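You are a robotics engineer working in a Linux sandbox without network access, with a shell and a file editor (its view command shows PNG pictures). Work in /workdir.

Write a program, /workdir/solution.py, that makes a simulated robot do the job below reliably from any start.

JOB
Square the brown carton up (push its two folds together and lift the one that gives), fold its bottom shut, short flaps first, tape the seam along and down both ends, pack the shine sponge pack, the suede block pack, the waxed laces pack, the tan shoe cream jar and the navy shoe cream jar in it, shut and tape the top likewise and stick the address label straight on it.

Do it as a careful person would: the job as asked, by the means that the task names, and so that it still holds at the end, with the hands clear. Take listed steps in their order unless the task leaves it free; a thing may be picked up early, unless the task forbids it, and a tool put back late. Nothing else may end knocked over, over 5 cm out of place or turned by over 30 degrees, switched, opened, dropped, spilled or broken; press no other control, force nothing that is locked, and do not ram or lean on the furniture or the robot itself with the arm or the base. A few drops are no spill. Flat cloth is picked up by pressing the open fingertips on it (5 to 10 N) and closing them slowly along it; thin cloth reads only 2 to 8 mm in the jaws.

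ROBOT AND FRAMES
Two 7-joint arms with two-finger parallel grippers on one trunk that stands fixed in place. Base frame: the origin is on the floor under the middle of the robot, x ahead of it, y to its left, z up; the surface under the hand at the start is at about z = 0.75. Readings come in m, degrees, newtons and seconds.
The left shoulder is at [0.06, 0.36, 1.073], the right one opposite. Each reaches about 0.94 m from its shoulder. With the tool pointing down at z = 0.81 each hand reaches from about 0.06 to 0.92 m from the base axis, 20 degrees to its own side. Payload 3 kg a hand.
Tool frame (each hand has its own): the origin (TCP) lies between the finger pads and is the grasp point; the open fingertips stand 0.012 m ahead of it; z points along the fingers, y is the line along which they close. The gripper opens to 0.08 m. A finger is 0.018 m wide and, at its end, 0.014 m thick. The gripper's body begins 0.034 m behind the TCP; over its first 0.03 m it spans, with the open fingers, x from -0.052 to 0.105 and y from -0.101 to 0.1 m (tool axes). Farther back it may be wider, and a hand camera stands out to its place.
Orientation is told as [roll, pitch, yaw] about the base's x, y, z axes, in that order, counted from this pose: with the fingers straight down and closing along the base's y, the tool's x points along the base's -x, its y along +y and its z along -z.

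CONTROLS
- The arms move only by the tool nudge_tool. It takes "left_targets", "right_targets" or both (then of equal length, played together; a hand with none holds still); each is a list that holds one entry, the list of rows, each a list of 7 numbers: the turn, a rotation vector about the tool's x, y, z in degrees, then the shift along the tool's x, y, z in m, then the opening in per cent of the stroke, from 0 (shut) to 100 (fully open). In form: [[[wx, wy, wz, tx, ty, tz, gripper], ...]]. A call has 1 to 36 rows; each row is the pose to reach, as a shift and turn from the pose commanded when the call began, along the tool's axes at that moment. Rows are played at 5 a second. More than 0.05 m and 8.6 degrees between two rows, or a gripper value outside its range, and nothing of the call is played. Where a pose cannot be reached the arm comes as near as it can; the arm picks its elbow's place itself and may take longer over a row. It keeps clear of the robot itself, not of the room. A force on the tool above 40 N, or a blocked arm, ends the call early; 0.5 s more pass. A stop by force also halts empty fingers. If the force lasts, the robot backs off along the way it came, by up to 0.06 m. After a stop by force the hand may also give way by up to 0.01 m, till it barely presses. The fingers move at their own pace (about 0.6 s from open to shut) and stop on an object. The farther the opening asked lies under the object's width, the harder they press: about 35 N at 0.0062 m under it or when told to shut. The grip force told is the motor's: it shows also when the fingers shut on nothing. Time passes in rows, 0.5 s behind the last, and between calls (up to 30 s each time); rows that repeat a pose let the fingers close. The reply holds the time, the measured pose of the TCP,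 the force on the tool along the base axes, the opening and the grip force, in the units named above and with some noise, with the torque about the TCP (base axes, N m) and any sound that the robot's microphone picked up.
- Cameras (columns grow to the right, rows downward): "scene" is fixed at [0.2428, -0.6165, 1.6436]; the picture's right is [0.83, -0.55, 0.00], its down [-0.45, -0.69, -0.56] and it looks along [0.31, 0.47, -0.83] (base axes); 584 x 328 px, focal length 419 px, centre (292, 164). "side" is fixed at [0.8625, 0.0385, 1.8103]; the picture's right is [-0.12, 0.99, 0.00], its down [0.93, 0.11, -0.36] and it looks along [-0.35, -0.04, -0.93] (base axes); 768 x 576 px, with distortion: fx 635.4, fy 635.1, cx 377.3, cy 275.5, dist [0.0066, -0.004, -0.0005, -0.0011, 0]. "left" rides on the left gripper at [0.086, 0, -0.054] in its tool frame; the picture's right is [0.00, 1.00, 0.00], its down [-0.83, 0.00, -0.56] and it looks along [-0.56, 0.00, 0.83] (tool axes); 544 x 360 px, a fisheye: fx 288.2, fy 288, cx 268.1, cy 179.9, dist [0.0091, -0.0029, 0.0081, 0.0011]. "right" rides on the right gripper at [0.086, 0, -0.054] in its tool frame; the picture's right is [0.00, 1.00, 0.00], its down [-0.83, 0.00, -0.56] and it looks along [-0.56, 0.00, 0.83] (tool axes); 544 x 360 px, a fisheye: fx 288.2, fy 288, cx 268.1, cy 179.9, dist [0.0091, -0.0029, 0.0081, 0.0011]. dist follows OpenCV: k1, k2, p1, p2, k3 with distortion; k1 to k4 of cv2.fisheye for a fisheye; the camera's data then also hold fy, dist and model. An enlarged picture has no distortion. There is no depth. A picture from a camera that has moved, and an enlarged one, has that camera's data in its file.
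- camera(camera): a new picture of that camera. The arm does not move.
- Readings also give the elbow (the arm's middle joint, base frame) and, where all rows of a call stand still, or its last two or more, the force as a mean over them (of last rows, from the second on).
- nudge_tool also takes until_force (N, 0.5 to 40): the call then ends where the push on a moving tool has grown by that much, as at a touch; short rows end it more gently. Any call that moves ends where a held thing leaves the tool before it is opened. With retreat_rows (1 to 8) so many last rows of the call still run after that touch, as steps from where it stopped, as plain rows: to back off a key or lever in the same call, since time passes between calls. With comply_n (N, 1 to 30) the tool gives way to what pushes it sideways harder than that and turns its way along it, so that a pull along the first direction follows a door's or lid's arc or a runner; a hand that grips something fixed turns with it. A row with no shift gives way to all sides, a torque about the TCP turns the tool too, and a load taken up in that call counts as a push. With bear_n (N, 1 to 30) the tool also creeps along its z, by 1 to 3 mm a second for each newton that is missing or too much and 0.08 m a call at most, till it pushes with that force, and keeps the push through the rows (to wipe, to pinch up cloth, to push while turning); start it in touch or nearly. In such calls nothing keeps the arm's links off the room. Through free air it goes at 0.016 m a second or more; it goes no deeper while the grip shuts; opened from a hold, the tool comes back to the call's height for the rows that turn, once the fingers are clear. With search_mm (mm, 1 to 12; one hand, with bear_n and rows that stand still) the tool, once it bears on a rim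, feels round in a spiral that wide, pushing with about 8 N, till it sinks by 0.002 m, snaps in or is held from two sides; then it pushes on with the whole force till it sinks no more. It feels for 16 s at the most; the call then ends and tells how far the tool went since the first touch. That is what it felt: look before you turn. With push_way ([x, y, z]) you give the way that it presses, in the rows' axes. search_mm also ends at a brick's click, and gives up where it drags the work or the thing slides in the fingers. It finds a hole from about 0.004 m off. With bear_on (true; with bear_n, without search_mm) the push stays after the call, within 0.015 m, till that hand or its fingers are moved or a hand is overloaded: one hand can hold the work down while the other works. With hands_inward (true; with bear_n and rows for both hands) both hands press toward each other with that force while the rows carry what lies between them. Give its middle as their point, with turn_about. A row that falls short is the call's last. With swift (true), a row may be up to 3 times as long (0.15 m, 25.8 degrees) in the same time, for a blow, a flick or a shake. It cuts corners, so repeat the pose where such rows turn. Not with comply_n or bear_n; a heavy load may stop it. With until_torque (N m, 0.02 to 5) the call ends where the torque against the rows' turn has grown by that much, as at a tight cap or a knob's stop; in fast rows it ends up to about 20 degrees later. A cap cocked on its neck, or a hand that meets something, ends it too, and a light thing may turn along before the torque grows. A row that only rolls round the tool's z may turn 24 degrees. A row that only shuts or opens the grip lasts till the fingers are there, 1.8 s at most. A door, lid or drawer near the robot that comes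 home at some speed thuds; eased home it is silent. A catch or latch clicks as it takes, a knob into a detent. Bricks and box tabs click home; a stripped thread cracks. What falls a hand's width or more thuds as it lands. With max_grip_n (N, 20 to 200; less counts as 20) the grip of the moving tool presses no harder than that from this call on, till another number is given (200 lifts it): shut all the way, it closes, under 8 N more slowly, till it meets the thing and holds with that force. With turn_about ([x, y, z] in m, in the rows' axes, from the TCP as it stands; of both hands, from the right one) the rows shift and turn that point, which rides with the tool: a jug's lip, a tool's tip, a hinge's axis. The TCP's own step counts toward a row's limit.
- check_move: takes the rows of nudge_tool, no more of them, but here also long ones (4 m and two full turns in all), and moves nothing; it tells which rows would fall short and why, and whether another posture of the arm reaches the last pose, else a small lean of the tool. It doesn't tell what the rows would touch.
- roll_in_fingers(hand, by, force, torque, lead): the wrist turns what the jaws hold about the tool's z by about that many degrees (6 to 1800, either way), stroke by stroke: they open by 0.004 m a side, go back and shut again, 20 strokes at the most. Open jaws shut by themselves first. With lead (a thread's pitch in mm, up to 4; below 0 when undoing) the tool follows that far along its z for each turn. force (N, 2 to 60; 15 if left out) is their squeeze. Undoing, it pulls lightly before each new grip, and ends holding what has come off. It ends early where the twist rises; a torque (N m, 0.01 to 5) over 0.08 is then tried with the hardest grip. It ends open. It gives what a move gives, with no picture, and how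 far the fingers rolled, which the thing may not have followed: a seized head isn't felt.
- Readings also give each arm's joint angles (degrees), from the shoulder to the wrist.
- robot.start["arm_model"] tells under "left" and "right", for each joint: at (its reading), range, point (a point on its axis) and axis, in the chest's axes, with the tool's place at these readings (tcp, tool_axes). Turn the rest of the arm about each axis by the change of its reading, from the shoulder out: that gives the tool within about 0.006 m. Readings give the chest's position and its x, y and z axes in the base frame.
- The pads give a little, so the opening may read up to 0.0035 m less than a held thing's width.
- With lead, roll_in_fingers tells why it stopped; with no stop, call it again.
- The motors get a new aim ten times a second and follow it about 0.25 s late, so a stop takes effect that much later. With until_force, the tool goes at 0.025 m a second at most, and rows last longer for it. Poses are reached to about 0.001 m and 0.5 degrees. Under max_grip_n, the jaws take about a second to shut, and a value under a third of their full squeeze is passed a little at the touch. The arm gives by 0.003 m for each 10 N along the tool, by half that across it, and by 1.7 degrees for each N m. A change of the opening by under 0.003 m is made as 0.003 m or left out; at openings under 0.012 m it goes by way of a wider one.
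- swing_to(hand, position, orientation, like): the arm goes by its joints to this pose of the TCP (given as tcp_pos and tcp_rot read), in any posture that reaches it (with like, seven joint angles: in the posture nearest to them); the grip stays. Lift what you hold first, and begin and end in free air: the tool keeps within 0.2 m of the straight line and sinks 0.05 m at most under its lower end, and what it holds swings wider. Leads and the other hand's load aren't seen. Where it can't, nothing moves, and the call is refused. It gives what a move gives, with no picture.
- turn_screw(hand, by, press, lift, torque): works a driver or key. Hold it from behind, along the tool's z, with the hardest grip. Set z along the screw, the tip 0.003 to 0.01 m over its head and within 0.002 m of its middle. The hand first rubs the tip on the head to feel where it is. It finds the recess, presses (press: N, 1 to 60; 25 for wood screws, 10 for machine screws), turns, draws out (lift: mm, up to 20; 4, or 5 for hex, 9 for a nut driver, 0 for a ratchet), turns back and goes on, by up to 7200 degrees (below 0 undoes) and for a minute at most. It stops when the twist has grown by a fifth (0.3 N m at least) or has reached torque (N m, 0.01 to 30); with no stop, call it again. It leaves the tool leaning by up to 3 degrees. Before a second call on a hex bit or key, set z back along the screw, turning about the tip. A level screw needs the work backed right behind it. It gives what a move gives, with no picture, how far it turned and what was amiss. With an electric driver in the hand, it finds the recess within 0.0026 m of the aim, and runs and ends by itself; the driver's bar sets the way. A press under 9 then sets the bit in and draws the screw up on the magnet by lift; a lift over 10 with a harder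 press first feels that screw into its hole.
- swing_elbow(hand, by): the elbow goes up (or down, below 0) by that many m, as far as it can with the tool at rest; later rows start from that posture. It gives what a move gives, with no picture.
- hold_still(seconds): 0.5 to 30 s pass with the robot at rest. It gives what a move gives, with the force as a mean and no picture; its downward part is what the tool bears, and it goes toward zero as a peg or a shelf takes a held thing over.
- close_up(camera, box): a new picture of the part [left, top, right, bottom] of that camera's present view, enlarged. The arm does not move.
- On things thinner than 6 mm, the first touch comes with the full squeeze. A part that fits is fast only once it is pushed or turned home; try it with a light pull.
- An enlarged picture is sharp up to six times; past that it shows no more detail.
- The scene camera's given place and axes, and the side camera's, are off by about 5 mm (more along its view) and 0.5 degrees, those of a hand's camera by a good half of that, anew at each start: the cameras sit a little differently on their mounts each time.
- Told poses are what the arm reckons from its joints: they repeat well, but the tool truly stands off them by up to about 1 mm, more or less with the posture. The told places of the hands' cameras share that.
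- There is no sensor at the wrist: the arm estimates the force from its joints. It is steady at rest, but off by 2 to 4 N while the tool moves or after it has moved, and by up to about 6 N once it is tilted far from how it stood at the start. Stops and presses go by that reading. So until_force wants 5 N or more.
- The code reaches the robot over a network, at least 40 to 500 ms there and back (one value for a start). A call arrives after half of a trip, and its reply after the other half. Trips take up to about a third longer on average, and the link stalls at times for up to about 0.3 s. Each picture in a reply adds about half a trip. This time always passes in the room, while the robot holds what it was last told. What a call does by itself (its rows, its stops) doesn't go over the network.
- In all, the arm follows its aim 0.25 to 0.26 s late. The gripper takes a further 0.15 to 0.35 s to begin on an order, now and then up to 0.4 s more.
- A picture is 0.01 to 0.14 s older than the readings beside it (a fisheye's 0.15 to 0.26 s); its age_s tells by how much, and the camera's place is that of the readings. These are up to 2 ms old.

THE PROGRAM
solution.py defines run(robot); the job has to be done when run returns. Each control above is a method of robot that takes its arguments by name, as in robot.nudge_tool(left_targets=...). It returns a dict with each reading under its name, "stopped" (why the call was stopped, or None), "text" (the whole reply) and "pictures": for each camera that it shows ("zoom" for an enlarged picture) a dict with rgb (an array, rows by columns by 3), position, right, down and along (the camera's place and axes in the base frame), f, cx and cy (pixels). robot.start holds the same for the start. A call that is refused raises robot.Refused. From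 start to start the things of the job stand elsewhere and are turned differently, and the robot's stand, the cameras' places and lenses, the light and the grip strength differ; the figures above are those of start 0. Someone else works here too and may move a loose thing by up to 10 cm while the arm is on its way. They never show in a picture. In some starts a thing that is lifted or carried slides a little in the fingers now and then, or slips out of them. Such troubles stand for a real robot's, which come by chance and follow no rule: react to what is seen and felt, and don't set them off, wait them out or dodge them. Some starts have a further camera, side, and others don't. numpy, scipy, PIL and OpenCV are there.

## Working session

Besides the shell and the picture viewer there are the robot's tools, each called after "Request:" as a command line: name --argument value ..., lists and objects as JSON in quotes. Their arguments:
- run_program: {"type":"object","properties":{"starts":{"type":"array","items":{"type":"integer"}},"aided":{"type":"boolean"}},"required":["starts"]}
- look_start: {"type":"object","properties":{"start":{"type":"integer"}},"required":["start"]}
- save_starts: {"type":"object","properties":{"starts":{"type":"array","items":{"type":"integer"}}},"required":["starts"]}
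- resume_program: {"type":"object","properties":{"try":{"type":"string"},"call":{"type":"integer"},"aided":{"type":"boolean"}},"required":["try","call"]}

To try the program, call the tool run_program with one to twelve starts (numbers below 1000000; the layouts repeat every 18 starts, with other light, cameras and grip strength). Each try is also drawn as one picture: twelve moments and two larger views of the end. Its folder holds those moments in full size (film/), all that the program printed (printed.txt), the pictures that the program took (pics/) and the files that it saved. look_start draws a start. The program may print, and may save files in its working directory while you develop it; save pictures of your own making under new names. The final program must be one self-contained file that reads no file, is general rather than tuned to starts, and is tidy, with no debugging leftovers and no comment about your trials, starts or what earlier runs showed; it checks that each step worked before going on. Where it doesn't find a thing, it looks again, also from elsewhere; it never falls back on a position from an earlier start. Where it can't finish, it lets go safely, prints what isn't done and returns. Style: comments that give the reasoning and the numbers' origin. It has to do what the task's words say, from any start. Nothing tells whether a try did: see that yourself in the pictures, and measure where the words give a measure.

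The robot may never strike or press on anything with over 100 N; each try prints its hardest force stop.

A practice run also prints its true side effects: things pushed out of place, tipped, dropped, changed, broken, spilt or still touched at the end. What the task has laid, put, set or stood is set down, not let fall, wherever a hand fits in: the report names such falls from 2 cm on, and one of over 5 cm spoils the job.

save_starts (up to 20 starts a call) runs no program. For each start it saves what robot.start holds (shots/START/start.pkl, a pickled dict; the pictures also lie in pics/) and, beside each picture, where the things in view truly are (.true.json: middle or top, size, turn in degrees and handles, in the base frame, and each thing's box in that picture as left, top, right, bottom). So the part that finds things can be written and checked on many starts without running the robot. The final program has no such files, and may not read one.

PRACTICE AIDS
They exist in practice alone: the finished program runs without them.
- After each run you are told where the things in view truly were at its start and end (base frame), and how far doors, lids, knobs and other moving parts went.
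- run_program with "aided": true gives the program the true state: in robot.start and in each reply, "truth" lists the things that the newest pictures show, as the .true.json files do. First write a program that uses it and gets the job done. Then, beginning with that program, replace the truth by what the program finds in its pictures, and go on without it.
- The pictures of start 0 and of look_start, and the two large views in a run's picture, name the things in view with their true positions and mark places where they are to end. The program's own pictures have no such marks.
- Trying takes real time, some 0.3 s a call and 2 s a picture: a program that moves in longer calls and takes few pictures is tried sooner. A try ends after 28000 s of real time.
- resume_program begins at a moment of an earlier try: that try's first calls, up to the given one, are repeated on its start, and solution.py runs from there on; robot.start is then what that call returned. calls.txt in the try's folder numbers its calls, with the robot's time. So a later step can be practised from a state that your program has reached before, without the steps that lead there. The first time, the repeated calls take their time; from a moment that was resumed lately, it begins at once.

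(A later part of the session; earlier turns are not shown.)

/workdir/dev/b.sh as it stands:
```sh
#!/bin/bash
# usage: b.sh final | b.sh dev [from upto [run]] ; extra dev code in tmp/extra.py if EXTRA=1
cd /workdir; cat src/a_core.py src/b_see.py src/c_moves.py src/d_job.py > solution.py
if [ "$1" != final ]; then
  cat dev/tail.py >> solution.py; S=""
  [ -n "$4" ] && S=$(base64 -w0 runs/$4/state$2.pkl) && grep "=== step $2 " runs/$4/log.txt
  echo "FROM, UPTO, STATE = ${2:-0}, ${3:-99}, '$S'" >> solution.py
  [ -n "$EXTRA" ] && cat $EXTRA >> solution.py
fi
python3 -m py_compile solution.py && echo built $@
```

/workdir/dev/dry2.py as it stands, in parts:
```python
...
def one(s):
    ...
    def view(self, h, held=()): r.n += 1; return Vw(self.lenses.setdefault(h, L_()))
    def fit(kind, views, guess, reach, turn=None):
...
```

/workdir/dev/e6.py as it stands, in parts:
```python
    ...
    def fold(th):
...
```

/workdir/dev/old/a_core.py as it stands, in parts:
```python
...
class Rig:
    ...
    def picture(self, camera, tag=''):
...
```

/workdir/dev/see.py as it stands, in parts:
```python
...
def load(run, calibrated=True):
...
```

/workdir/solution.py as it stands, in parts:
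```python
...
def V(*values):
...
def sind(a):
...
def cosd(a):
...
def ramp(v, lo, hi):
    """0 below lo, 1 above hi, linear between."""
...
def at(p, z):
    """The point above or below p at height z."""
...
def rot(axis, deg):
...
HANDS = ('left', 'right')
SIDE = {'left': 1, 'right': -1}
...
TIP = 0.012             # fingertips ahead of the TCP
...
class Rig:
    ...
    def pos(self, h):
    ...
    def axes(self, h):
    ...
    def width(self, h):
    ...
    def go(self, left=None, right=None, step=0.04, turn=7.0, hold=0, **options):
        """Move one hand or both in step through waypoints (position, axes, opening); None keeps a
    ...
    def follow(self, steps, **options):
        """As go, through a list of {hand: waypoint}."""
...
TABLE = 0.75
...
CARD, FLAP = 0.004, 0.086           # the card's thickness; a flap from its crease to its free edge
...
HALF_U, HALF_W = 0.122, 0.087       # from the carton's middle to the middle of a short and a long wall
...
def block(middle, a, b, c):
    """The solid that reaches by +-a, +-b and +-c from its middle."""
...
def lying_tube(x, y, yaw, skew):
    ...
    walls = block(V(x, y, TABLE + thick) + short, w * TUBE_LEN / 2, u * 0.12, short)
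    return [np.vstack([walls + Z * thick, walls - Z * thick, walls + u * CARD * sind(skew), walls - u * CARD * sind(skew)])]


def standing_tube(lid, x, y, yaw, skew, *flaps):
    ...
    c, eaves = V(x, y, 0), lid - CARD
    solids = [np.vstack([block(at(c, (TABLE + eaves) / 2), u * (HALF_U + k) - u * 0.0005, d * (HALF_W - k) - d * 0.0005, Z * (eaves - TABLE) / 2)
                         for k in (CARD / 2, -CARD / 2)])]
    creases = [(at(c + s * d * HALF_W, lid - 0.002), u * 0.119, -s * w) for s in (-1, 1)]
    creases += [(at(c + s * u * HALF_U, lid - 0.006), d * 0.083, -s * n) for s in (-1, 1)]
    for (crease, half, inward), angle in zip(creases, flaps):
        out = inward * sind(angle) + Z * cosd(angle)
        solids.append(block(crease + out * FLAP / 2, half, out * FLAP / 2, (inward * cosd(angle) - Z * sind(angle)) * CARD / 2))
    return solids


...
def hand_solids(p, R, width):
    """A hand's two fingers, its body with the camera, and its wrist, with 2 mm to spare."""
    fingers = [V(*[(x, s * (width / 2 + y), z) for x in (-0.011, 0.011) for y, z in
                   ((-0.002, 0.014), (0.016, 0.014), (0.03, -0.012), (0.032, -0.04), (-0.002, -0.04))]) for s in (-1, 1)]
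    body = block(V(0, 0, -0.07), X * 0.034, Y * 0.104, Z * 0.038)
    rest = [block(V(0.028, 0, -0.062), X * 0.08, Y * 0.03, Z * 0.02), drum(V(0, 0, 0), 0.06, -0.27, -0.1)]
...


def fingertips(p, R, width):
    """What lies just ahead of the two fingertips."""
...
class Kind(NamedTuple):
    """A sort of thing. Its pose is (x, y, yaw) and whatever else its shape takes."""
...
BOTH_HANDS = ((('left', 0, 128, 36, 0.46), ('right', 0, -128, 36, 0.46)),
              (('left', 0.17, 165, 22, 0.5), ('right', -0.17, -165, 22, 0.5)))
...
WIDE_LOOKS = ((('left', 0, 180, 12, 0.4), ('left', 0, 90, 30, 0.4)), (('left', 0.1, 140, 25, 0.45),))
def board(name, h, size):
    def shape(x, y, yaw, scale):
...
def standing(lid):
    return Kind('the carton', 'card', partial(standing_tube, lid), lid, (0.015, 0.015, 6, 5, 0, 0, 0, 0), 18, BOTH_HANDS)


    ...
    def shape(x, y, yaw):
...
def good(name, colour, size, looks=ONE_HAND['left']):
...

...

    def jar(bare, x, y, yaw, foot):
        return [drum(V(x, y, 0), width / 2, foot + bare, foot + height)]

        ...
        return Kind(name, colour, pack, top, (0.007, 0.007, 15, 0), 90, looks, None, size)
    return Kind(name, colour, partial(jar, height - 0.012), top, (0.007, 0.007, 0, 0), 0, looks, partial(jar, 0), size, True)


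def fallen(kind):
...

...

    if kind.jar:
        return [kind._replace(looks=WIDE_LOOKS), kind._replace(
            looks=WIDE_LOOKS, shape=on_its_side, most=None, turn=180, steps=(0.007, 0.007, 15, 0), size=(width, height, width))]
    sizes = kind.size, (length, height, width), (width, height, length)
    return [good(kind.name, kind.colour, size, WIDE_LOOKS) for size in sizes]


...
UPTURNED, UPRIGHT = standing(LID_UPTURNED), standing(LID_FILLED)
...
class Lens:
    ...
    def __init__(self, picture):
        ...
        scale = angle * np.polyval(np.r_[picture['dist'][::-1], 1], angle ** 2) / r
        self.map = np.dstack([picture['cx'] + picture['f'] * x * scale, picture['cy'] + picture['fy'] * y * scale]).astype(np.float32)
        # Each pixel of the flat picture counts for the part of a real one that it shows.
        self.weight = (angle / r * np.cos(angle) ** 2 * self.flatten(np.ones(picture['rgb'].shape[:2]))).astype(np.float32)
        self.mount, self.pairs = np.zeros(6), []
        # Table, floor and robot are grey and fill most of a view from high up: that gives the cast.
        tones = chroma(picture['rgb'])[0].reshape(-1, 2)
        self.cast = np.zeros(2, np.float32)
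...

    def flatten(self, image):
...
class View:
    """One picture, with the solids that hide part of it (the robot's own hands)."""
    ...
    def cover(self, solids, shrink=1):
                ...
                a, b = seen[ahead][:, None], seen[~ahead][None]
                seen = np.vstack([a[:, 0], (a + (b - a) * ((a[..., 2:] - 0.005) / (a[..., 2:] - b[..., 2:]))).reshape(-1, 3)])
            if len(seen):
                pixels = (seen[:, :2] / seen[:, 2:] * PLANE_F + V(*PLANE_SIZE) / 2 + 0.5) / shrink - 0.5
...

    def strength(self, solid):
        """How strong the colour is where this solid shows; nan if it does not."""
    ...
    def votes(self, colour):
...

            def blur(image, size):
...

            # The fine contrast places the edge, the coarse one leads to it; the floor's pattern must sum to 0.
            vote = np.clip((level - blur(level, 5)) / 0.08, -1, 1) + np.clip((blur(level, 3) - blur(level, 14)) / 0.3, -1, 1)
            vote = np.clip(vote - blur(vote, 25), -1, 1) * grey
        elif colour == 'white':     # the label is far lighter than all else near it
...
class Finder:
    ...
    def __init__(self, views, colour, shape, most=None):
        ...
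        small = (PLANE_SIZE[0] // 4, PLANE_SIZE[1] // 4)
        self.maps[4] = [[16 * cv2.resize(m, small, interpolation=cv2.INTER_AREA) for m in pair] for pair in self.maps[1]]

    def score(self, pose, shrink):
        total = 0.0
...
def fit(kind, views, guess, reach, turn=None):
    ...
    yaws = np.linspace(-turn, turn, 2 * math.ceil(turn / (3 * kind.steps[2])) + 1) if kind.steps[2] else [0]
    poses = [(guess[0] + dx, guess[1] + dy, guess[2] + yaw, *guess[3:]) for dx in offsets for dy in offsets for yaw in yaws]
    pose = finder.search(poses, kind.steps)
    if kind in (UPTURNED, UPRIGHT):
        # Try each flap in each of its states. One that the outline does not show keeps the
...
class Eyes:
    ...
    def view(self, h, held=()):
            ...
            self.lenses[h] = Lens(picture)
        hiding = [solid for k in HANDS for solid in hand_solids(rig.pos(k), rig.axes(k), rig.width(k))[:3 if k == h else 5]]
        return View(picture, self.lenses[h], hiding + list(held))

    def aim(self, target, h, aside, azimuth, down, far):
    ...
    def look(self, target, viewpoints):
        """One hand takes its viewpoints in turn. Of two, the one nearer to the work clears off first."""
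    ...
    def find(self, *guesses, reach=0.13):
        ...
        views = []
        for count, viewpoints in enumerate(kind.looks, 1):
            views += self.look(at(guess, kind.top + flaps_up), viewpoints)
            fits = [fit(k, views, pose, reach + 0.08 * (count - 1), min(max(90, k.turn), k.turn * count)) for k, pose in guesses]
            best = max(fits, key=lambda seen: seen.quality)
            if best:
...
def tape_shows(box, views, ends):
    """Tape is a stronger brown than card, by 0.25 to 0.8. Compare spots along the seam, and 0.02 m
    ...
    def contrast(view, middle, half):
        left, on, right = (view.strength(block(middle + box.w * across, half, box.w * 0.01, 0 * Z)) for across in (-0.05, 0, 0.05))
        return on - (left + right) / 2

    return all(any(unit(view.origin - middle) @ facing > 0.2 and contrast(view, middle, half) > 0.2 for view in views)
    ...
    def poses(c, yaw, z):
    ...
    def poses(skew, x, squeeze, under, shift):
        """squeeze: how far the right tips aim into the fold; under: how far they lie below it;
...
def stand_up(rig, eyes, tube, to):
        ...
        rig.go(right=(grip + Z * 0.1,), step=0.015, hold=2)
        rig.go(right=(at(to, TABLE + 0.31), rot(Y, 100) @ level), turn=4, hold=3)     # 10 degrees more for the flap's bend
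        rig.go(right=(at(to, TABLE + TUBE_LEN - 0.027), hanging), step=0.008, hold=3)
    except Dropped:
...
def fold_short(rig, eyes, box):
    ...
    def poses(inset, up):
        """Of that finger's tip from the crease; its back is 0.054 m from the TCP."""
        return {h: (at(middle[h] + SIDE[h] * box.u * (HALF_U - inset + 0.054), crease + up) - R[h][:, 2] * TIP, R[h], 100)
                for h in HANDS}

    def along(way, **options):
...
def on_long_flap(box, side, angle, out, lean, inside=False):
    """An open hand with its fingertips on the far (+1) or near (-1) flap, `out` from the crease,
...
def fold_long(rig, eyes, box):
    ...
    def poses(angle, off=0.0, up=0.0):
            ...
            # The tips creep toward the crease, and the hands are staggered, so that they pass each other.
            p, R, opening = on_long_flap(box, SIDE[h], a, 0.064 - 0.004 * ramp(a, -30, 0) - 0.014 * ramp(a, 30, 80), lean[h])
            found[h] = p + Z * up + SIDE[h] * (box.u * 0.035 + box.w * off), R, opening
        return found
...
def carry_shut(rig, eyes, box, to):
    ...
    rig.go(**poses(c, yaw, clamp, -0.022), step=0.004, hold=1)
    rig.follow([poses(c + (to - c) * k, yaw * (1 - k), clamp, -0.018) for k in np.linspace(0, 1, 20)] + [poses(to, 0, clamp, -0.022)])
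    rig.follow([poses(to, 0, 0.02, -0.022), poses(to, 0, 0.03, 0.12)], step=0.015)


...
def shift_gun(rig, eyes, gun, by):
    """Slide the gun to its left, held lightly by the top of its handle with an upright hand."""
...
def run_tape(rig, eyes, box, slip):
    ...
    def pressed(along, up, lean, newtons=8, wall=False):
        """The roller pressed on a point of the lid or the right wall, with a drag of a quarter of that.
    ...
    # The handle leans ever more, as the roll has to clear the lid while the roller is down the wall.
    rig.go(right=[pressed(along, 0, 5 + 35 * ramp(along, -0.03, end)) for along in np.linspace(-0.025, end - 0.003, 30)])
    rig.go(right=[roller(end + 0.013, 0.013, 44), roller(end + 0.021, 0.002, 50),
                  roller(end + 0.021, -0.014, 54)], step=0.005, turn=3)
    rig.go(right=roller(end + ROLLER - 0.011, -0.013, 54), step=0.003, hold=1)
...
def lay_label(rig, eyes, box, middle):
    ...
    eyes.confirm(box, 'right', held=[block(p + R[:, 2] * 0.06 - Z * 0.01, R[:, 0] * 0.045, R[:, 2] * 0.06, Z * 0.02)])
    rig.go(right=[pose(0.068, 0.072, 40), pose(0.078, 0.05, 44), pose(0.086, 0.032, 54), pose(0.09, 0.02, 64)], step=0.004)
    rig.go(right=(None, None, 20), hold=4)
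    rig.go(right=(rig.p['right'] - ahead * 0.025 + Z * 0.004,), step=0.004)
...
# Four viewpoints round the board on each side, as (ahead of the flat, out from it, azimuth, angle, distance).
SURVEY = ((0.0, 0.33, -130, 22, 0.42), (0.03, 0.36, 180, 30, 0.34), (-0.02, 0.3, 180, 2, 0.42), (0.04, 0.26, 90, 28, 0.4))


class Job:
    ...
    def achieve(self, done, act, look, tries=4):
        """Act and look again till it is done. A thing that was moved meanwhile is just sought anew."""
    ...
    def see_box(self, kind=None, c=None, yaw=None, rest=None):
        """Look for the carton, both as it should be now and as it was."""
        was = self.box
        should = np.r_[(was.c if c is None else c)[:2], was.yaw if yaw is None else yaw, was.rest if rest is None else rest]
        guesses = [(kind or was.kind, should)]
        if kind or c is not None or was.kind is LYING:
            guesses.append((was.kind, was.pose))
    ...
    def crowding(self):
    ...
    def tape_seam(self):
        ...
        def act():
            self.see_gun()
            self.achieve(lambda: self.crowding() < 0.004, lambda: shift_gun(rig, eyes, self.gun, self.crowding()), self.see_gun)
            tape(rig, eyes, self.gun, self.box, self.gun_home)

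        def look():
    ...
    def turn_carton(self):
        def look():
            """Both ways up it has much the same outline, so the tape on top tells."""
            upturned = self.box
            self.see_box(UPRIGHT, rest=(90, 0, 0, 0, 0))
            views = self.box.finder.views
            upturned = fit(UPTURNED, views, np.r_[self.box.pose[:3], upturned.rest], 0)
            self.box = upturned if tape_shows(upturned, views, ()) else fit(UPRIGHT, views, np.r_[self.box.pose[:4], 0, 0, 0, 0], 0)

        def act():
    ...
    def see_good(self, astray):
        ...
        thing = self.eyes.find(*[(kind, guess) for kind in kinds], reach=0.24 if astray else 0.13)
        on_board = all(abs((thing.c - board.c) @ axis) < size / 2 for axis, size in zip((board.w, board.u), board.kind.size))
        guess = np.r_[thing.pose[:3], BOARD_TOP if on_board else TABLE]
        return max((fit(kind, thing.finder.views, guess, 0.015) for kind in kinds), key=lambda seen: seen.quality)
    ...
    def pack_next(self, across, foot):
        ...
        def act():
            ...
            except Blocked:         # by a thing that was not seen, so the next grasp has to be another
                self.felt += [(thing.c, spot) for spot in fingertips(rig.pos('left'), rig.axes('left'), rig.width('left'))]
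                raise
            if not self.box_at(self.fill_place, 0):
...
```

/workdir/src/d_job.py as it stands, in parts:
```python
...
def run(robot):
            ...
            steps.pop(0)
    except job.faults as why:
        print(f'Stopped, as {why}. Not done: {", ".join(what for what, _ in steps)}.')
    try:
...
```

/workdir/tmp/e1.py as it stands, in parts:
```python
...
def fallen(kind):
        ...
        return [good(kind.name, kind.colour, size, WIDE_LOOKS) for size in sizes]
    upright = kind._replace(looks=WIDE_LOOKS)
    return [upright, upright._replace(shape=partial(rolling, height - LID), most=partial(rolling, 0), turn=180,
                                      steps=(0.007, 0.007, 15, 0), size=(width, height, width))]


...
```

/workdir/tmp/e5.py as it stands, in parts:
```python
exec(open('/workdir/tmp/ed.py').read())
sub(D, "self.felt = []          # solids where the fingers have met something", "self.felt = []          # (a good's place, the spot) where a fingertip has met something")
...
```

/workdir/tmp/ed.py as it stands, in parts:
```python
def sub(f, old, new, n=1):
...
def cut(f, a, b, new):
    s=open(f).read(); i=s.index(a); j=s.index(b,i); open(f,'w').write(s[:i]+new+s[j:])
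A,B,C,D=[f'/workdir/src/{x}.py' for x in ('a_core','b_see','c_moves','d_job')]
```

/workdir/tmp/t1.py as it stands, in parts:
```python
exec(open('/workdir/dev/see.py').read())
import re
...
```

```bash
cd /workdir; cp -r src tmp/src_069; cat > tmp/e.py <<'E'
exec(open('/workdir/tmp/ed.py').read())
sub(B,"""    return [np.vstack([walls + Z * thick, walls - Z * thick, walls + u * CARD * sind(skew), walls - u * CARD * sind(skew)])]
""","""    return [np.vstack([walls + s * card for card in (Z * thick, u * CARD * sind(skew)) for s in (1, -1)])]
""")
sub(B,"""    solids = [np.vstack([block(at(c, (TABLE + eaves) / 2), u * (HALF_U + k) - u * 0.0005, d * (HALF_W - k) - d * 0.0005, Z * (eaves - TABLE) / 2)
                         for k in (CARD / 2, -CARD / 2)])]
""","""    middle, up = at(c, (TABLE + eaves) / 2), Z * (eaves - TABLE) / 2
    # The walls leave a notch at each corner, so the tube is the hull of a long block and a wide one.
    solids = [np.vstack([block(middle, u * (HALF_U + k - 0.0005), d * (HALF_W - k - 0.0005), up)
                         for k in (CARD / 2, -CARD / 2)])]
""")
sub(B,"""        out = inward * sind(angle) + Z * cosd(angle)
        solids.append(block(crease + out * FLAP / 2, half, out * FLAP / 2, (inward * cosd(angle) - Z * sind(angle)) * CARD / 2))
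""","""        out, face = inward * sind(angle) + Z * cosd(angle), inward * cosd(angle) - Z * sind(angle)
        solids.append(block(crease + out * FLAP / 2, half, out * FLAP / 2, face * CARD / 2))
""")
sub(B,"""    fingers = [V(*[(x, s * (width / 2 + y), z) for x in (-0.011, 0.011) for y, z in
                   ((-0.002, 0.014), (0.016, 0.014), (0.03, -0.012), (0.032, -0.04), (-0.002, -0.04))]) for s in (-1, 1)]
""","""    profile = (-0.002, 0.014), (0.016, 0.014), (0.03, -0.012), (0.032, -0.04), (-0.002, -0.04)
    fingers = [V(*[(x, s * (width / 2 + y), z) for x in (-0.011, 0.011) for y, z in profile]) for s in (-1, 1)]
""")
sub(B,"""    return Kind('the carton', 'card', partial(standing_tube, lid), lid, (0.015, 0.015, 6, 5, 0, 0, 0, 0), 18, BOTH_HANDS)
""","""    steps = 0.015, 0.015, 6, 5, 0, 0, 0, 0
    return Kind('the carton', 'card', partial(standing_tube, lid), lid, steps, 18, BOTH_HANDS)
""")
sub(B,"def jar(bare, x, y, yaw, foot):","def jar(bare, x, y, _yaw, foot):")
sub(B,"""    return Kind(name, colour, partial(jar, height - 0.012), top, (0.007, 0.007, 0, 0), 0, looks, partial(jar, 0), size, True)
""","""    lid, whole = partial(jar, height - 0.012), partial(jar, 0)
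    return Kind(name, colour, lid, top, (0.007, 0.007, 0, 0), 0, looks, whole, size, jar=True)
""")
sub(B,"""        return [kind._replace(looks=WIDE_LOOKS), kind._replace(
            looks=WIDE_LOOKS, shape=on_its_side, most=None, turn=180, steps=(0.007, 0.007, 15, 0), size=(width, height, width))]
""","""        upright = kind._replace(looks=WIDE_LOOKS)
        return [upright, upright._replace(shape=on_its_side, most=None, turn=180, steps=(0.007, 0.007, 15, 0),
                                          size=(width, height, width))]
""")
sub(B,"""        self.map = np.dstack([picture['cx'] + picture['f'] * x * scale, picture['cy'] + picture['fy'] * y * scale]).astype(np.float32)
        # Each pixel of the flat picture counts for the part of a real one that it shows.
        self.weight = (angle / r * np.cos(angle) ** 2 * self.flatten(np.ones(picture['rgb'].shape[:2]))).astype(np.float32)
""","""        self.map = np.dstack([picture['cx'] + picture['f'] * x * scale,
                              picture['cy'] + picture['fy'] * y * scale]).astype(np.float32)
        # Each pixel of the flat picture counts for the part of a real one that it shows.
        shown = self.flatten(np.ones(picture['rgb'].shape[:2]))
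        self.weight = (angle / r * np.cos(angle) ** 2 * shown).astype(np.float32)
""")
sub(B,"""                seen = np.vstack([a[:, 0], (a + (b - a) * ((a[..., 2:] - 0.005) / (a[..., 2:] - b[..., 2:]))).reshape(-1, 3)])
""","""                cuts = a + (b - a) * (a[..., 2:] - 0.005) / (a[..., 2:] - b[..., 2:])
                seen = np.vstack([a[:, 0], cuts.reshape(-1, 3)])
""")
sub(B,"""            vote = np.clip((level - blur(level, 5)) / 0.08, -1, 1) + np.clip((blur(level, 3) - blur(level, 14)) / 0.3, -1, 1)
""","""            fine, coarse = (level - blur(level, 5)) / 0.08, (blur(level, 3) - blur(level, 14)) / 0.3
            vote = np.clip(fine, -1, 1) + np.clip(coarse, -1, 1)
""")
sub(B,"""        self.maps[4] = [[16 * cv2.resize(m, small, interpolation=cv2.INTER_AREA) for m in pair] for pair in self.maps[1]]
""","""        self.maps[4] = [[16 * cv2.resize(m, small, interpolation=cv2.INTER_AREA) for m in pair]
                        for pair in self.maps[1]]
""")
sub(B,"""    poses = [(guess[0] + dx, guess[1] + dy, guess[2] + yaw, *guess[3:]) for dx in offsets for dy in offsets for yaw in yaws]
""","""    poses = [(guess[0] + dx, guess[1] + dy, guess[2] + yaw, *guess[3:])
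             for dx, dy, yaw in itertools.product(offsets, offsets, yaws)]
""")
sub(B,"""        hiding = [solid for k in HANDS for solid in hand_solids(rig.pos(k), rig.axes(k), rig.width(k))[:3 if k == h else 5]]
        return View(picture, self.lenses[h], hiding + list(held))
""","""        hiding = list(held)
        for k in HANDS:         # of its own hand the camera sees the fingers and the body only
            hiding += hand_solids(rig.pos(k), rig.axes(k), rig.width(k))[:3 if k == h else None]
        return View(picture, self.lenses[h], hiding)
""")
sub(B,"""        for count, viewpoints in enumerate(kind.looks, 1):
            views += self.look(at(guess, kind.top + flaps_up), viewpoints)
            fits = [fit(k, views, pose, reach + 0.08 * (count - 1), min(max(90, k.turn), k.turn * count)) for k, pose in guesses]
""","""        for misses, viewpoints in enumerate(kind.looks):
            views += self.look(at(guess, kind.top + flaps_up), viewpoints)
            fits = [fit(k, views, pose, reach + 0.08 * misses, min(max(90, k.turn), k.turn * (1 + misses)))
                    for k, pose in guesses]
""")
sub(B,"""        left, on, right = (view.strength(block(middle + box.w * across, half, box.w * 0.01, 0 * Z)) for across in (-0.05, 0, 0.05))
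""","""        left, on, right = (view.strength(block(middle + box.w * across, half, box.w * 0.01, 0 * Z))
                           for across in (-0.05, 0, 0.05))
""")
sub(C,"""        rig.go(right=(at(to, TABLE + 0.31), rot(Y, 100) @ level), turn=4, hold=3)     # 10 degrees more for the flap's bend
""","""        # The hand turns 10 degrees past upright, as the flap bends under the tube's weight.
        rig.go(right=(at(to, TABLE + 0.31), rot(Y, 100) @ level), turn=4, hold=3)
""")
sub(C,"""        return {h: (at(middle[h] + SIDE[h] * box.u * (HALF_U - inset + 0.054), crease + up) - R[h][:, 2] * TIP, R[h], 100)
                for h in HANDS}
""","""        out = box.u * (HALF_U - inset + 0.054)
        return {h: (at(middle[h] + SIDE[h] * out, crease + up) - R[h][:, 2] * TIP, R[h], 100) for h in HANDS}
""")
sub(C,"""            p, R, opening = on_long_flap(box, SIDE[h], a, 0.064 - 0.004 * ramp(a, -30, 0) - 0.014 * ramp(a, 30, 80), lean[h])
""","""            out = 0.064 - 0.004 * ramp(a, -30, 0) - 0.014 * ramp(a, 30, 80)
            p, R, opening = on_long_flap(box, SIDE[h], a, out, lean[h])
""")
sub(C,"""    rig.follow([poses(c + (to - c) * k, yaw * (1 - k), clamp, -0.018) for k in np.linspace(0, 1, 20)] + [poses(to, 0, clamp, -0.022)])
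""","""    rig.follow([poses(c + (to - c) * k, yaw * (1 - k), clamp, -0.018) for k in np.linspace(0, 1, 20)]
               + [poses(to, 0, clamp, -0.022)])
""")
sub(C,"""    rig.go(right=[pressed(along, 0, 5 + 35 * ramp(along, -0.03, end)) for along in np.linspace(-0.025, end - 0.003, 30)])
""","""    rig.go(right=[pressed(along, 0, 5 + 35 * ramp(along, -0.03, end))
                  for along in np.linspace(-0.025, end - 0.003, 30)])
""")
sub(C,"""    rig.go(right=[pose(0.068, 0.072, 40), pose(0.078, 0.05, 44), pose(0.086, 0.032, 54), pose(0.09, 0.02, 64)], step=0.004)
""","""    # The hand draws back and steepens as it sinks, so that the label curls onto the lid without a fold.
    way = (0.068, 0.072, 40), (0.078, 0.05, 44), (0.086, 0.032, 54), (0.09, 0.02, 64)
    rig.go(right=[pose(*point) for point in way], step=0.004)
""")
sub(D,"""SURVEY = ((0.0, 0.33, -130, 22, 0.42), (0.03, 0.36, 180, 30, 0.34), (-0.02, 0.3, 180, 2, 0.42), (0.04, 0.26, 90, 28, 0.4))
""","""SURVEY = ((0.0, 0.33, -130, 22, 0.42), (0.03, 0.36, 180, 30, 0.34),
          (-0.02, 0.3, 180, 2, 0.42), (0.04, 0.26, 90, 28, 0.4))
""")
sub(D,"""        should = np.r_[(was.c if c is None else c)[:2], was.yaw if yaw is None else yaw, was.rest if rest is None else rest]
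""","""        should = np.r_[(was.c if c is None else c)[:2], was.yaw if yaw is None else yaw,
                       was.rest if rest is None else rest]
""")
sub(D,"""            self.achieve(lambda: self.crowding() < 0.004, lambda: shift_gun(rig, eyes, self.gun, self.crowding()), self.see_gun)
""","""            self.achieve(lambda: self.crowding() < 0.004,
                         lambda: shift_gun(rig, eyes, self.gun, self.crowding()), self.see_gun)
""")
sub(D,"""            upturned = self.box
            self.see_box(UPRIGHT, rest=(90, 0, 0, 0, 0))
            views = self.box.finder.views
            upturned = fit(UPTURNED, views, np.r_[self.box.pose[:3], upturned.rest], 0)
            self.box = upturned if tape_shows(upturned, views, ()) else fit(UPRIGHT, views, np.r_[self.box.pose[:4], 0, 0, 0, 0], 0)
""","""            shut = self.box.rest
            self.see_box(UPRIGHT, rest=(90, 0, 0, 0, 0))
            views, pose = self.box.finder.views, self.box.pose
            self.box = fit(UPTURNED, views, np.r_[pose[:3], shut], 0)
            if not tape_shows(self.box, views, ()):
                self.box = fit(UPRIGHT, views, np.r_[pose[:4], 0, 0, 0, 0], 0)
""")
sub(D,"""        on_board = all(abs((thing.c - board.c) @ axis) < size / 2 for axis, size in zip((board.w, board.u), board.kind.size))
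""","""        on_board = np.all(abs(V(board.w, board.u) @ (thing.c - board.c)) < V(*board.kind.size) / 2)
""")
sub(D,"""                self.felt += [(thing.c, spot) for spot in fingertips(rig.pos('left'), rig.axes('left'), rig.width('left'))]
""","""                spots = fingertips(rig.pos('left'), rig.axes('left'), rig.width('left'))
                self.felt += [(thing.c, spot) for spot in spots]
""")
E
python3 tmp/e.py; dev/b.sh final; awk 'length>120' solution.py; python3 dev/dry2.py all 2>&1 | sed -E 's/look>slide_flat: . swing sinks [-0-9.]+; //g' | cut -c1-220
```

```text
built final
 0 t=921 n=393 y=-0.041 open_flat: r hits gun 0.005; tape: r limit j2 2; turn_over: r hits gun 0.003; carry_open: l limit j7 2 
 1 t=923 n=394 y=-0.045 tape: r limit j2 0.500; carry_open: l limit j7 2 
 2 t=918 n=393 y=0.018 tape: r limit j2 1 
 3 t=920 n=393 y=-0.045 tape: r limit j2 2; carry_open: l limit j7 2 
 4 t=924 n=394 y=-0.045 open_flat: r hits gun -0.000; tape: r limit j2 0.500; turn_over: r hits gun 0.003; carry_open: l limit j7 2 
 5 t=918 n=392 y=0.026 tape: r limit j2 2; turn_over: r hits gun 0.001; take_label: r limit j5 2 
 6 t=917 n=392 y=-0.037 tape: r limit j2 2; carry_open: l limit j7 2 
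 7 t=920 n=393 y=-0.045 tape: r limit j2 2; carry_open: l limit j7 2 
 8 t=925 n=394 y=-0.045 tape: r limit j2 0.654; carry_open: l limit j7 2 
 9 t=918 n=392 y=-0.032 tape: r limit j2 2; carry_open: l limit j7 3 
10 t=920 n=393 y=-0.045 tape: r limit j2 2; turn_over: r hits gun 0.003; carry_open: l limit j7 2 
11 t=920 n=393 y=0.018 tape: r limit j2 2 
12 t=919 n=392 y=-0.045 tape: r limit j2 0.500; tape: r limit j5 2 
13 t=923 n=394 y=-0.045 open_flat: r hits gun 0.002; tape: r limit j2 0.500; carry_open: l limit j7 2 
14 t=919 n=392 y=-0.045 tape: r limit j2 0.500; tape: r limit j5 2 
15 t=923 n=394 y=-0.045 tape: r limit j2 0.500; carry_open: l limit j7 2 
16 t=916 n=392 y=-0.045 tape: r limit j2 0.500; tape: r limit j5 2 
17 t=919 n=393 y=-0.045 tape: r limit j2 2; carry_open: l limit j7 2 
```

```bash
cd /workdir; python3 - <<'E'
exec(open('/workdir/tmp/ed.py').read())
sub(D,"""    except job.faults as why:
        print(f'Stopped""","""    except Exception as why:        # whatever it is, the hands still have to let go and clear off
        print(f'Stopped""")
E
cat > tmp/reg.py <<'E'
import sys
src=open('/workdir/dev/see.py').read().replace('/workdir/src/',sys.argv[1]); exec(src)
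Vs=load('065_start105')
for kind,ns,g in ((UPRIGHT,(400,401),(0.58,-0.045,50,90,90,90,90,90)),(UPTURNED,(94,95),(0.58,-0.045,50,90,0,0,0,0)),(GUN,(358,),(0.57,-0.34,0)),(LYING,(62,63),(0.6,-0.05,0,45))):
    try: s=fit(kind,[Vs[n] for n in ns],V(*g),0.13); print(kind.name,s.pose.round(4),round(s.quality,3))
    except KeyError as e: print('no',e,[n for n in Vs if abs(n-ns[0])<6])
print([len(fallen(k)) for k in GOODS], fallen(GOODS[3])[1].size)
E
python3 tmp/reg.py /workdir/tmp/src_069/; python3 tmp/reg.py /workdir/src/; dev/b.sh final
```

```text
no 401 [399, 400, 402]
the carton [ 5.80000e-01 -4.49000e-02  4.93417e+01  9.14473e+01  2.41200e+00
  3.98000e-01  6.32900e-01  1.30450e+00] 0.67
the tape gun [ 0.5699 -0.3413 -1.2921] 0.757
the carton [ 0.6245 -0.1191  1.0523 51.936 ] 0.721
[3, 3, 3, 2, 2] (0.049, 0.04, 0.049)
no 401 [399, 400, 402]
the carton [ 5.80000e-01 -4.49000e-02  4.93417e+01  9.14473e+01  2.41200e+00
  3.98000e-01  6.32900e-01  1.30450e+00] 0.67
the tape gun [ 0.5699 -0.3413 -1.2921] 0.757
the carton [ 0.6245 -0.1191  1.0523 51.936 ] 0.721
[3, 3, 3, 2, 2] (0.049, 0.04, 0.049)
built final
```

Request:
run_program --starts '[146,147,148,149,150,151,152,153,154,155,156,157]' --aided false

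```text
start 146: the program ran to its end; ended at 921 s after 435 calls; force stops 0; side effects: none; picture: runs/070_start146/film.png
truly, at the start (base frame, m): brown carton middle [0.626, 0.102, 0.752], turned -90.0 degrees; shine sponge pack middle [0.706, 0.332, 0.777], turned -92.0 degrees; brown carton inside top [0.582, 0.102, 0.838], turned -90.0 degrees; suede block pack middle [0.699, 0.436, 0.772], turned 4.0 degrees; waxed laces pack middle [0.601, 0.287, 0.77], turned 1.0 degrees; tan shoe cream jar middle [0.579, 0.445, 0.779], turned -89.0 degrees; navy shoe cream jar middle [0.58, 0.365, 0.779], turned -89.0 degrees; address label middle [0.66, -0.406, 0.834], turned -91.0 degrees; order board middle [0.648, 0.371, 0.754], turned -89.0 degrees; brown carton back wall middle [0.627, -0.068, 0.762], turned to 178.0 degrees (shut 90.0, open 0.0); brown carton back bottom flap middle [0.533, -0.068, 0.762], turned to 0.0 degrees (shut 90.0, open 0.0); brown carton right wall middle [0.627, -0.103, 0.755], turned to 2.0 degrees (shut 90.0, open 0.0); brown carton right bottom flap middle [0.537, -0.103, 0.755], turned to -0.0 degrees (shut 90.0, open 0.0); brown carton back top flap middle [0.72, -0.068, 0.762], turned to 0.0 degrees (shut 90.0, open 0.0); brown carton front bottom flap middle [0.532, 0.102, 0.752], turned to 0.0 degrees (shut 90.0, open 0.0); brown carton left wall middle [0.626, 0.137, 0.759], turned to 2.0 degrees (shut 90.0, open 0.0)
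truly, at the end (base frame, m): brown carton middle [0.661, 0.09, 0.802], turned -40.0 degrees; shine sponge pack middle [0.626, 0.046, 0.771], turned 51.0 degrees; brown carton inside top [0.606, 0.023, 0.758], turned -40.0 degrees; suede block pack middle [0.627, 0.046, 0.802], turned 50.0 degrees; waxed laces pack middle [0.627, 0.046, 0.826], turned -130.0 degrees; tan shoe cream jar middle [0.574, -0.018, 0.773], turned -151.0 degrees; navy shoe cream jar middle [0.574, -0.017, 0.813], turned -151.0 degrees; address label middle [0.589, -0.013, 0.855], turned -130.0 degrees; label feeder middle [0.686, -0.407, 0.796], turned -91.0 degrees; order board middle [0.648, 0.371, 0.754], turned -89.0 degrees; tape gun board middle [0.737, -0.336, 0.754], turned -91.0 degrees; beige rag middle [0.692, -0.619, 0.767], its own corners [[0.703, -0.625, 0.753], [0.775, -0.666, 0.753], [0.624, -0.722, 0.757], [0.62, -0.579, 0.753]], 38% lying open; brown carton left top flap middle [0.547, 0.073, 0.849], turned to 90.0 degrees (shut 90.0, open 0.0)
truly, parts that move: brown carton back wall turns from 90 (shut) to 0 (open) degrees: 178 at the start, 45 to 178 on the way, 90.9 at the end; brown carton back bottom flap turns from 90 (shut) to 0 (open) degrees: 0 at the start, -3.2 to 90.3 on the way, 90 at the end; brown carton right wall turns from 90 (shut) to 0 (open) degrees: 2 at the start, 2 to 135 on the way, 89.1 at the end; brown carton right bottom flap turns from 90 (shut) to 0 (open) degrees: -0 at the start, -0.3 to 148.1 on the way, 89.7 at the end; brown carton back top flap turns from 90 (shut) to 0 (open) degrees: 0 at the start, -85.1 to 90.3 on the way, 90.2 at the end; brown carton front bottom flap turns from 90 (shut) to 0 (open) degrees: 0 at the start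, 0 to 90.3 on the way, 90 at the end; brown carton left wall turns from 90 (shut) to 0 (open) degrees: 2 at the start, 2 to 135 on the way, 89.1 at the end; brown carton left bottom flap turns from 90 (shut) to 0 (open) degrees: 0 at the start, -0.1 to 148.5 on the way, 89.7 at the end

start 147: the program ran to its end; ended at 966 s after 450 calls; force stops 0; side effects: none; picture: runs/070_start147/film.png
truly, at the start (base frame, m): brown carton middle [0.628, 0.055, 0.752], turned -90.0 degrees; shine sponge pack middle [0.663, 0.28, 0.777], turned -93.0 degrees; brown carton inside top [0.583, 0.055, 0.838], turned -90.0 degrees; suede block pack middle [0.658, 0.385, 0.772], turned 3.0 degrees; waxed laces pack middle [0.558, 0.237, 0.77], turned 0.0 degrees; tan shoe cream jar middle [0.538, 0.395, 0.779], turned -90.0 degrees; navy shoe cream jar middle [0.538, 0.315, 0.779], turned -90.0 degrees; address label middle [0.59, -0.477, 0.834], turned -90.0 degrees; order board middle [0.605, 0.32, 0.754], turned -90.0 degrees; brown carton back wall middle [0.628, -0.115, 0.762], turned to 178.0 degrees (shut 90.0, open 0.0); brown carton back bottom flap middle [0.534, -0.115, 0.762], turned to 0.0 degrees (shut 90.0, open 0.0); brown carton back top flap middle [0.722, -0.115, 0.762], turned to 0.0 degrees (shut 90.0, open 0.0); red tape gun middle [0.663, -0.32, 0.788], turned 0.0 degrees; brown carton left bottom flap middle [0.538, 0.09, 0.759], turned to 0.0 degrees (shut 90.0, open 0.0); brown carton front bottom flap middle [0.534, 0.055, 0.752], turned to 0.0 degrees (shut 90.0, open 0.0); brown carton left wall middle [0.628, 0.09, 0.759], turned to 2.0 degrees (shut 90.0, open 0.0)
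truly, at the end (base frame, m): brown carton middle [0.632, 0.028, 0.802], turned -40.0 degrees; shine sponge pack middle [0.599, -0.015, 0.771], turned 51.0 degrees; brown carton inside top [0.576, -0.039, 0.758], turned -40.0 degrees; suede block pack middle [0.599, -0.015, 0.802], turned 50.0 degrees; waxed laces pack middle [0.598, -0.015, 0.826], turned -130.0 degrees; navy shoe cream jar middle [0.547, -0.076, 0.813], turned -152.0 degrees; address label middle [0.561, -0.077, 0.855], turned -130.0 degrees; label feeder middle [0.616, -0.477, 0.796], turned -90.0 degrees; red tape gun middle [0.664, -0.293, 0.788], turned 0.0 degrees; order board middle [0.605, 0.32, 0.754], turned -90.0 degrees; tape gun board middle [0.665, -0.405, 0.754], turned -90.0 degrees; black polish dauber middle [0.812, 0.43, 0.764], turned 10.0 degrees; brown carton right top flap middle [0.637, -0.09, 0.849], turned to 90.3 degrees (shut 90.0, open 0.0); brown carton back top flap middle [0.549, -0.074, 0.853], turned to 90.2 degrees (shut 90.0, open 0.0); white-bristled dauber middle [0.813, 0.49, 0.764], turned 5.0 degrees; beige rag middle [0.642, -0.669, 0.767], its own corners [[0.653, -0.675, 0.753], [0.725, -0.716, 0.753], [0.574, -0.772, 0.757], [0.57, -0.629, 0.753]], 38% lying open
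truly, parts that move: brown carton back wall turns from 90 (shut) to 0 (open) degrees: 178 at the start, 45 to 178 on the way, 90.5 at the end; brown carton back bottom flap turns from 90 (shut) to 0 (open) degrees: 0 at the start, -3.3 to 90.3 on the way, 90 at the end; brown carton back top flap turns from 90 (shut) to 0 (open) degrees: 0 at the start, -83.9 to 90.3 on the way, 90.2 at the end; brown carton left bottom flap turns from 90 (shut) to 0 (open) degrees: 0 at the start, -0.1 to 149.4 on the way, 89.7 at the end; brown carton front bottom flap turns from 90 (shut) to 0 (open) degrees: 0 at the start, 0 to 90.3 on the way, 90 at the end; brown carton left wall turns from 90 (shut) to 0 (open) degrees: 2 at the start, 2 to 135 on the way, 89.5 at the end; brown carton left top flap turns from 90 (shut) to 0 (open) degrees: 0 at the start, -0.3 to 147.7 on the way, 90 at the end; brown carton front top flap turns from 90 (shut) to 0 (open) degrees: 0 at the start, 0 to 90.3 on the way, 90.2 at the end

start 148: the program ran to its end; ended at 976 s after 435 calls; force stops 0; side effects: none; picture: runs/070_start148/film.png
truly, at the start (base frame, m): brown carton middle [0.486, 0.07, 0.752], turned -67.0 degrees; shine sponge pack middle [0.565, 0.33, 0.777], turned -93.0 degrees; brown carton inside top [0.445, 0.052, 0.838], turned -67.0 degrees; suede block pack middle [0.56, 0.435, 0.772], turned 3.0 degrees; waxed laces pack middle [0.46, 0.287, 0.77], turned 0.0 degrees; tan shoe cream jar middle [0.44, 0.445, 0.779], turned -90.0 degrees; navy shoe cream jar middle [0.44, 0.365, 0.779], turned -90.0 degrees; address label middle [0.505, -0.476, 0.834], turned -84.0 degrees; brown carton back top flap middle [0.638, -0.051, 0.762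], turned to 0.0 degrees (shut 90.0, open 0.0); brown carton back wall middle [0.552, -0.087, 0.762], turned to 178.0 degrees (shut 90.0, open 0.0); brown carton front top flap middle [0.573, 0.106, 0.752], turned to 0.0 degrees (shut 90.0, open 0.0); order board middle [0.508, 0.37, 0.754], turned -90.0 degrees; brown carton left top flap middle [0.555, 0.137, 0.759], turned to 0.0 degrees (shut 90.0, open 0.0); brown carton back bottom flap middle [0.465, -0.123, 0.762], turned to 0.0 degrees (shut 90.0, open 0.0); brown carton left wall middle [0.472, 0.102, 0.759], turned to 2.0 degrees (shut 90.0, open 0.0); carton leaflet middle [0.899, -0.051, 0.883], turned -84.0 degrees
truly, at the end (base frame, m): brown carton middle [0.63, 0.028, 0.802], turned -40.0 degrees; shine sponge pack middle [0.592, -0.016, 0.771], turned 49.0 degrees; suede block pack middle [0.593, -0.016, 0.802], turned 49.0 degrees; waxed laces pack middle [0.594, -0.016, 0.826], turned -130.0 degrees; tan shoe cream jar middle [0.543, -0.075, 0.773], turned -153.0 degrees; navy shoe cream jar middle [0.542, -0.076, 0.813], turned -153.0 degrees; address label middle [0.556, -0.079, 0.855], turned -130.0 degrees; label feeder middle [0.53, -0.473, 0.796], turned -84.0 degrees; red tape gun middle [0.563, -0.284, 0.788], turned 6.0 degrees; tape gun board middle [0.572, -0.397, 0.754], turned -84.0 degrees; order board middle [0.508, 0.37, 0.754], turned -90.0 degrees; black polish dauber middle [0.712, 0.43, 0.764], turned 10.0 degrees; white-bristled dauber middle [0.713, 0.49, 0.764], turned 5.0 degrees; canvas white lid middle [0.7, 0.31, 0.764], turned -105.0 degrees; canvas white tin middle [0.7, 0.31, 0.758], turned -105.0 degrees; black-bristled shoe brush middle [0.681, -0.63, 0.768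], turned -108.0 degrees
truly, parts that move: brown carton back top flap turns from 90 (shut) to 0 (open) degrees: 0 at the start, -85.5 to 90.4 on the way, 90.2 at the end; brown carton back wall turns from 90 (shut) to 0 (open) degrees: 178 at the start, 45 to 178 on the way, 90.9 at the end; brown carton front top flap turns from 90 (shut) to 0 (open) degrees: 0 at the start, 0 to 90.4 on the way, 90.3 at the end; brown carton left top flap turns from 90 (shut) to 0 (open) degrees: 0 at the start, -0.6 to 151.2 on the way, 90.2 at the end; brown carton back bottom flap turns from 90 (shut) to 0 (open) degrees: 0 at the start, -3.3 to 90.3 on the way, 90 at the end; brown carton left wall turns from 90 (shut) to 0 (open) degrees: 2 at the start, 2 to 135 on the way, 89.1 at the end; brown carton left bottom flap turns from 90 (shut) to 0 (open) degrees: 0 at the start, -0.6 to 151.3 on the way, 89.7 at the end; brown carton front bottom flap turns from 90 (shut) to 0 (open) degrees: 0 at the start, 0 to 90.3 on the way, 90 at the end

start 149: the program ran to its end; ended at 938 s after 433 calls; force stops 0; side effects: none; picture: runs/070_start149/film.png
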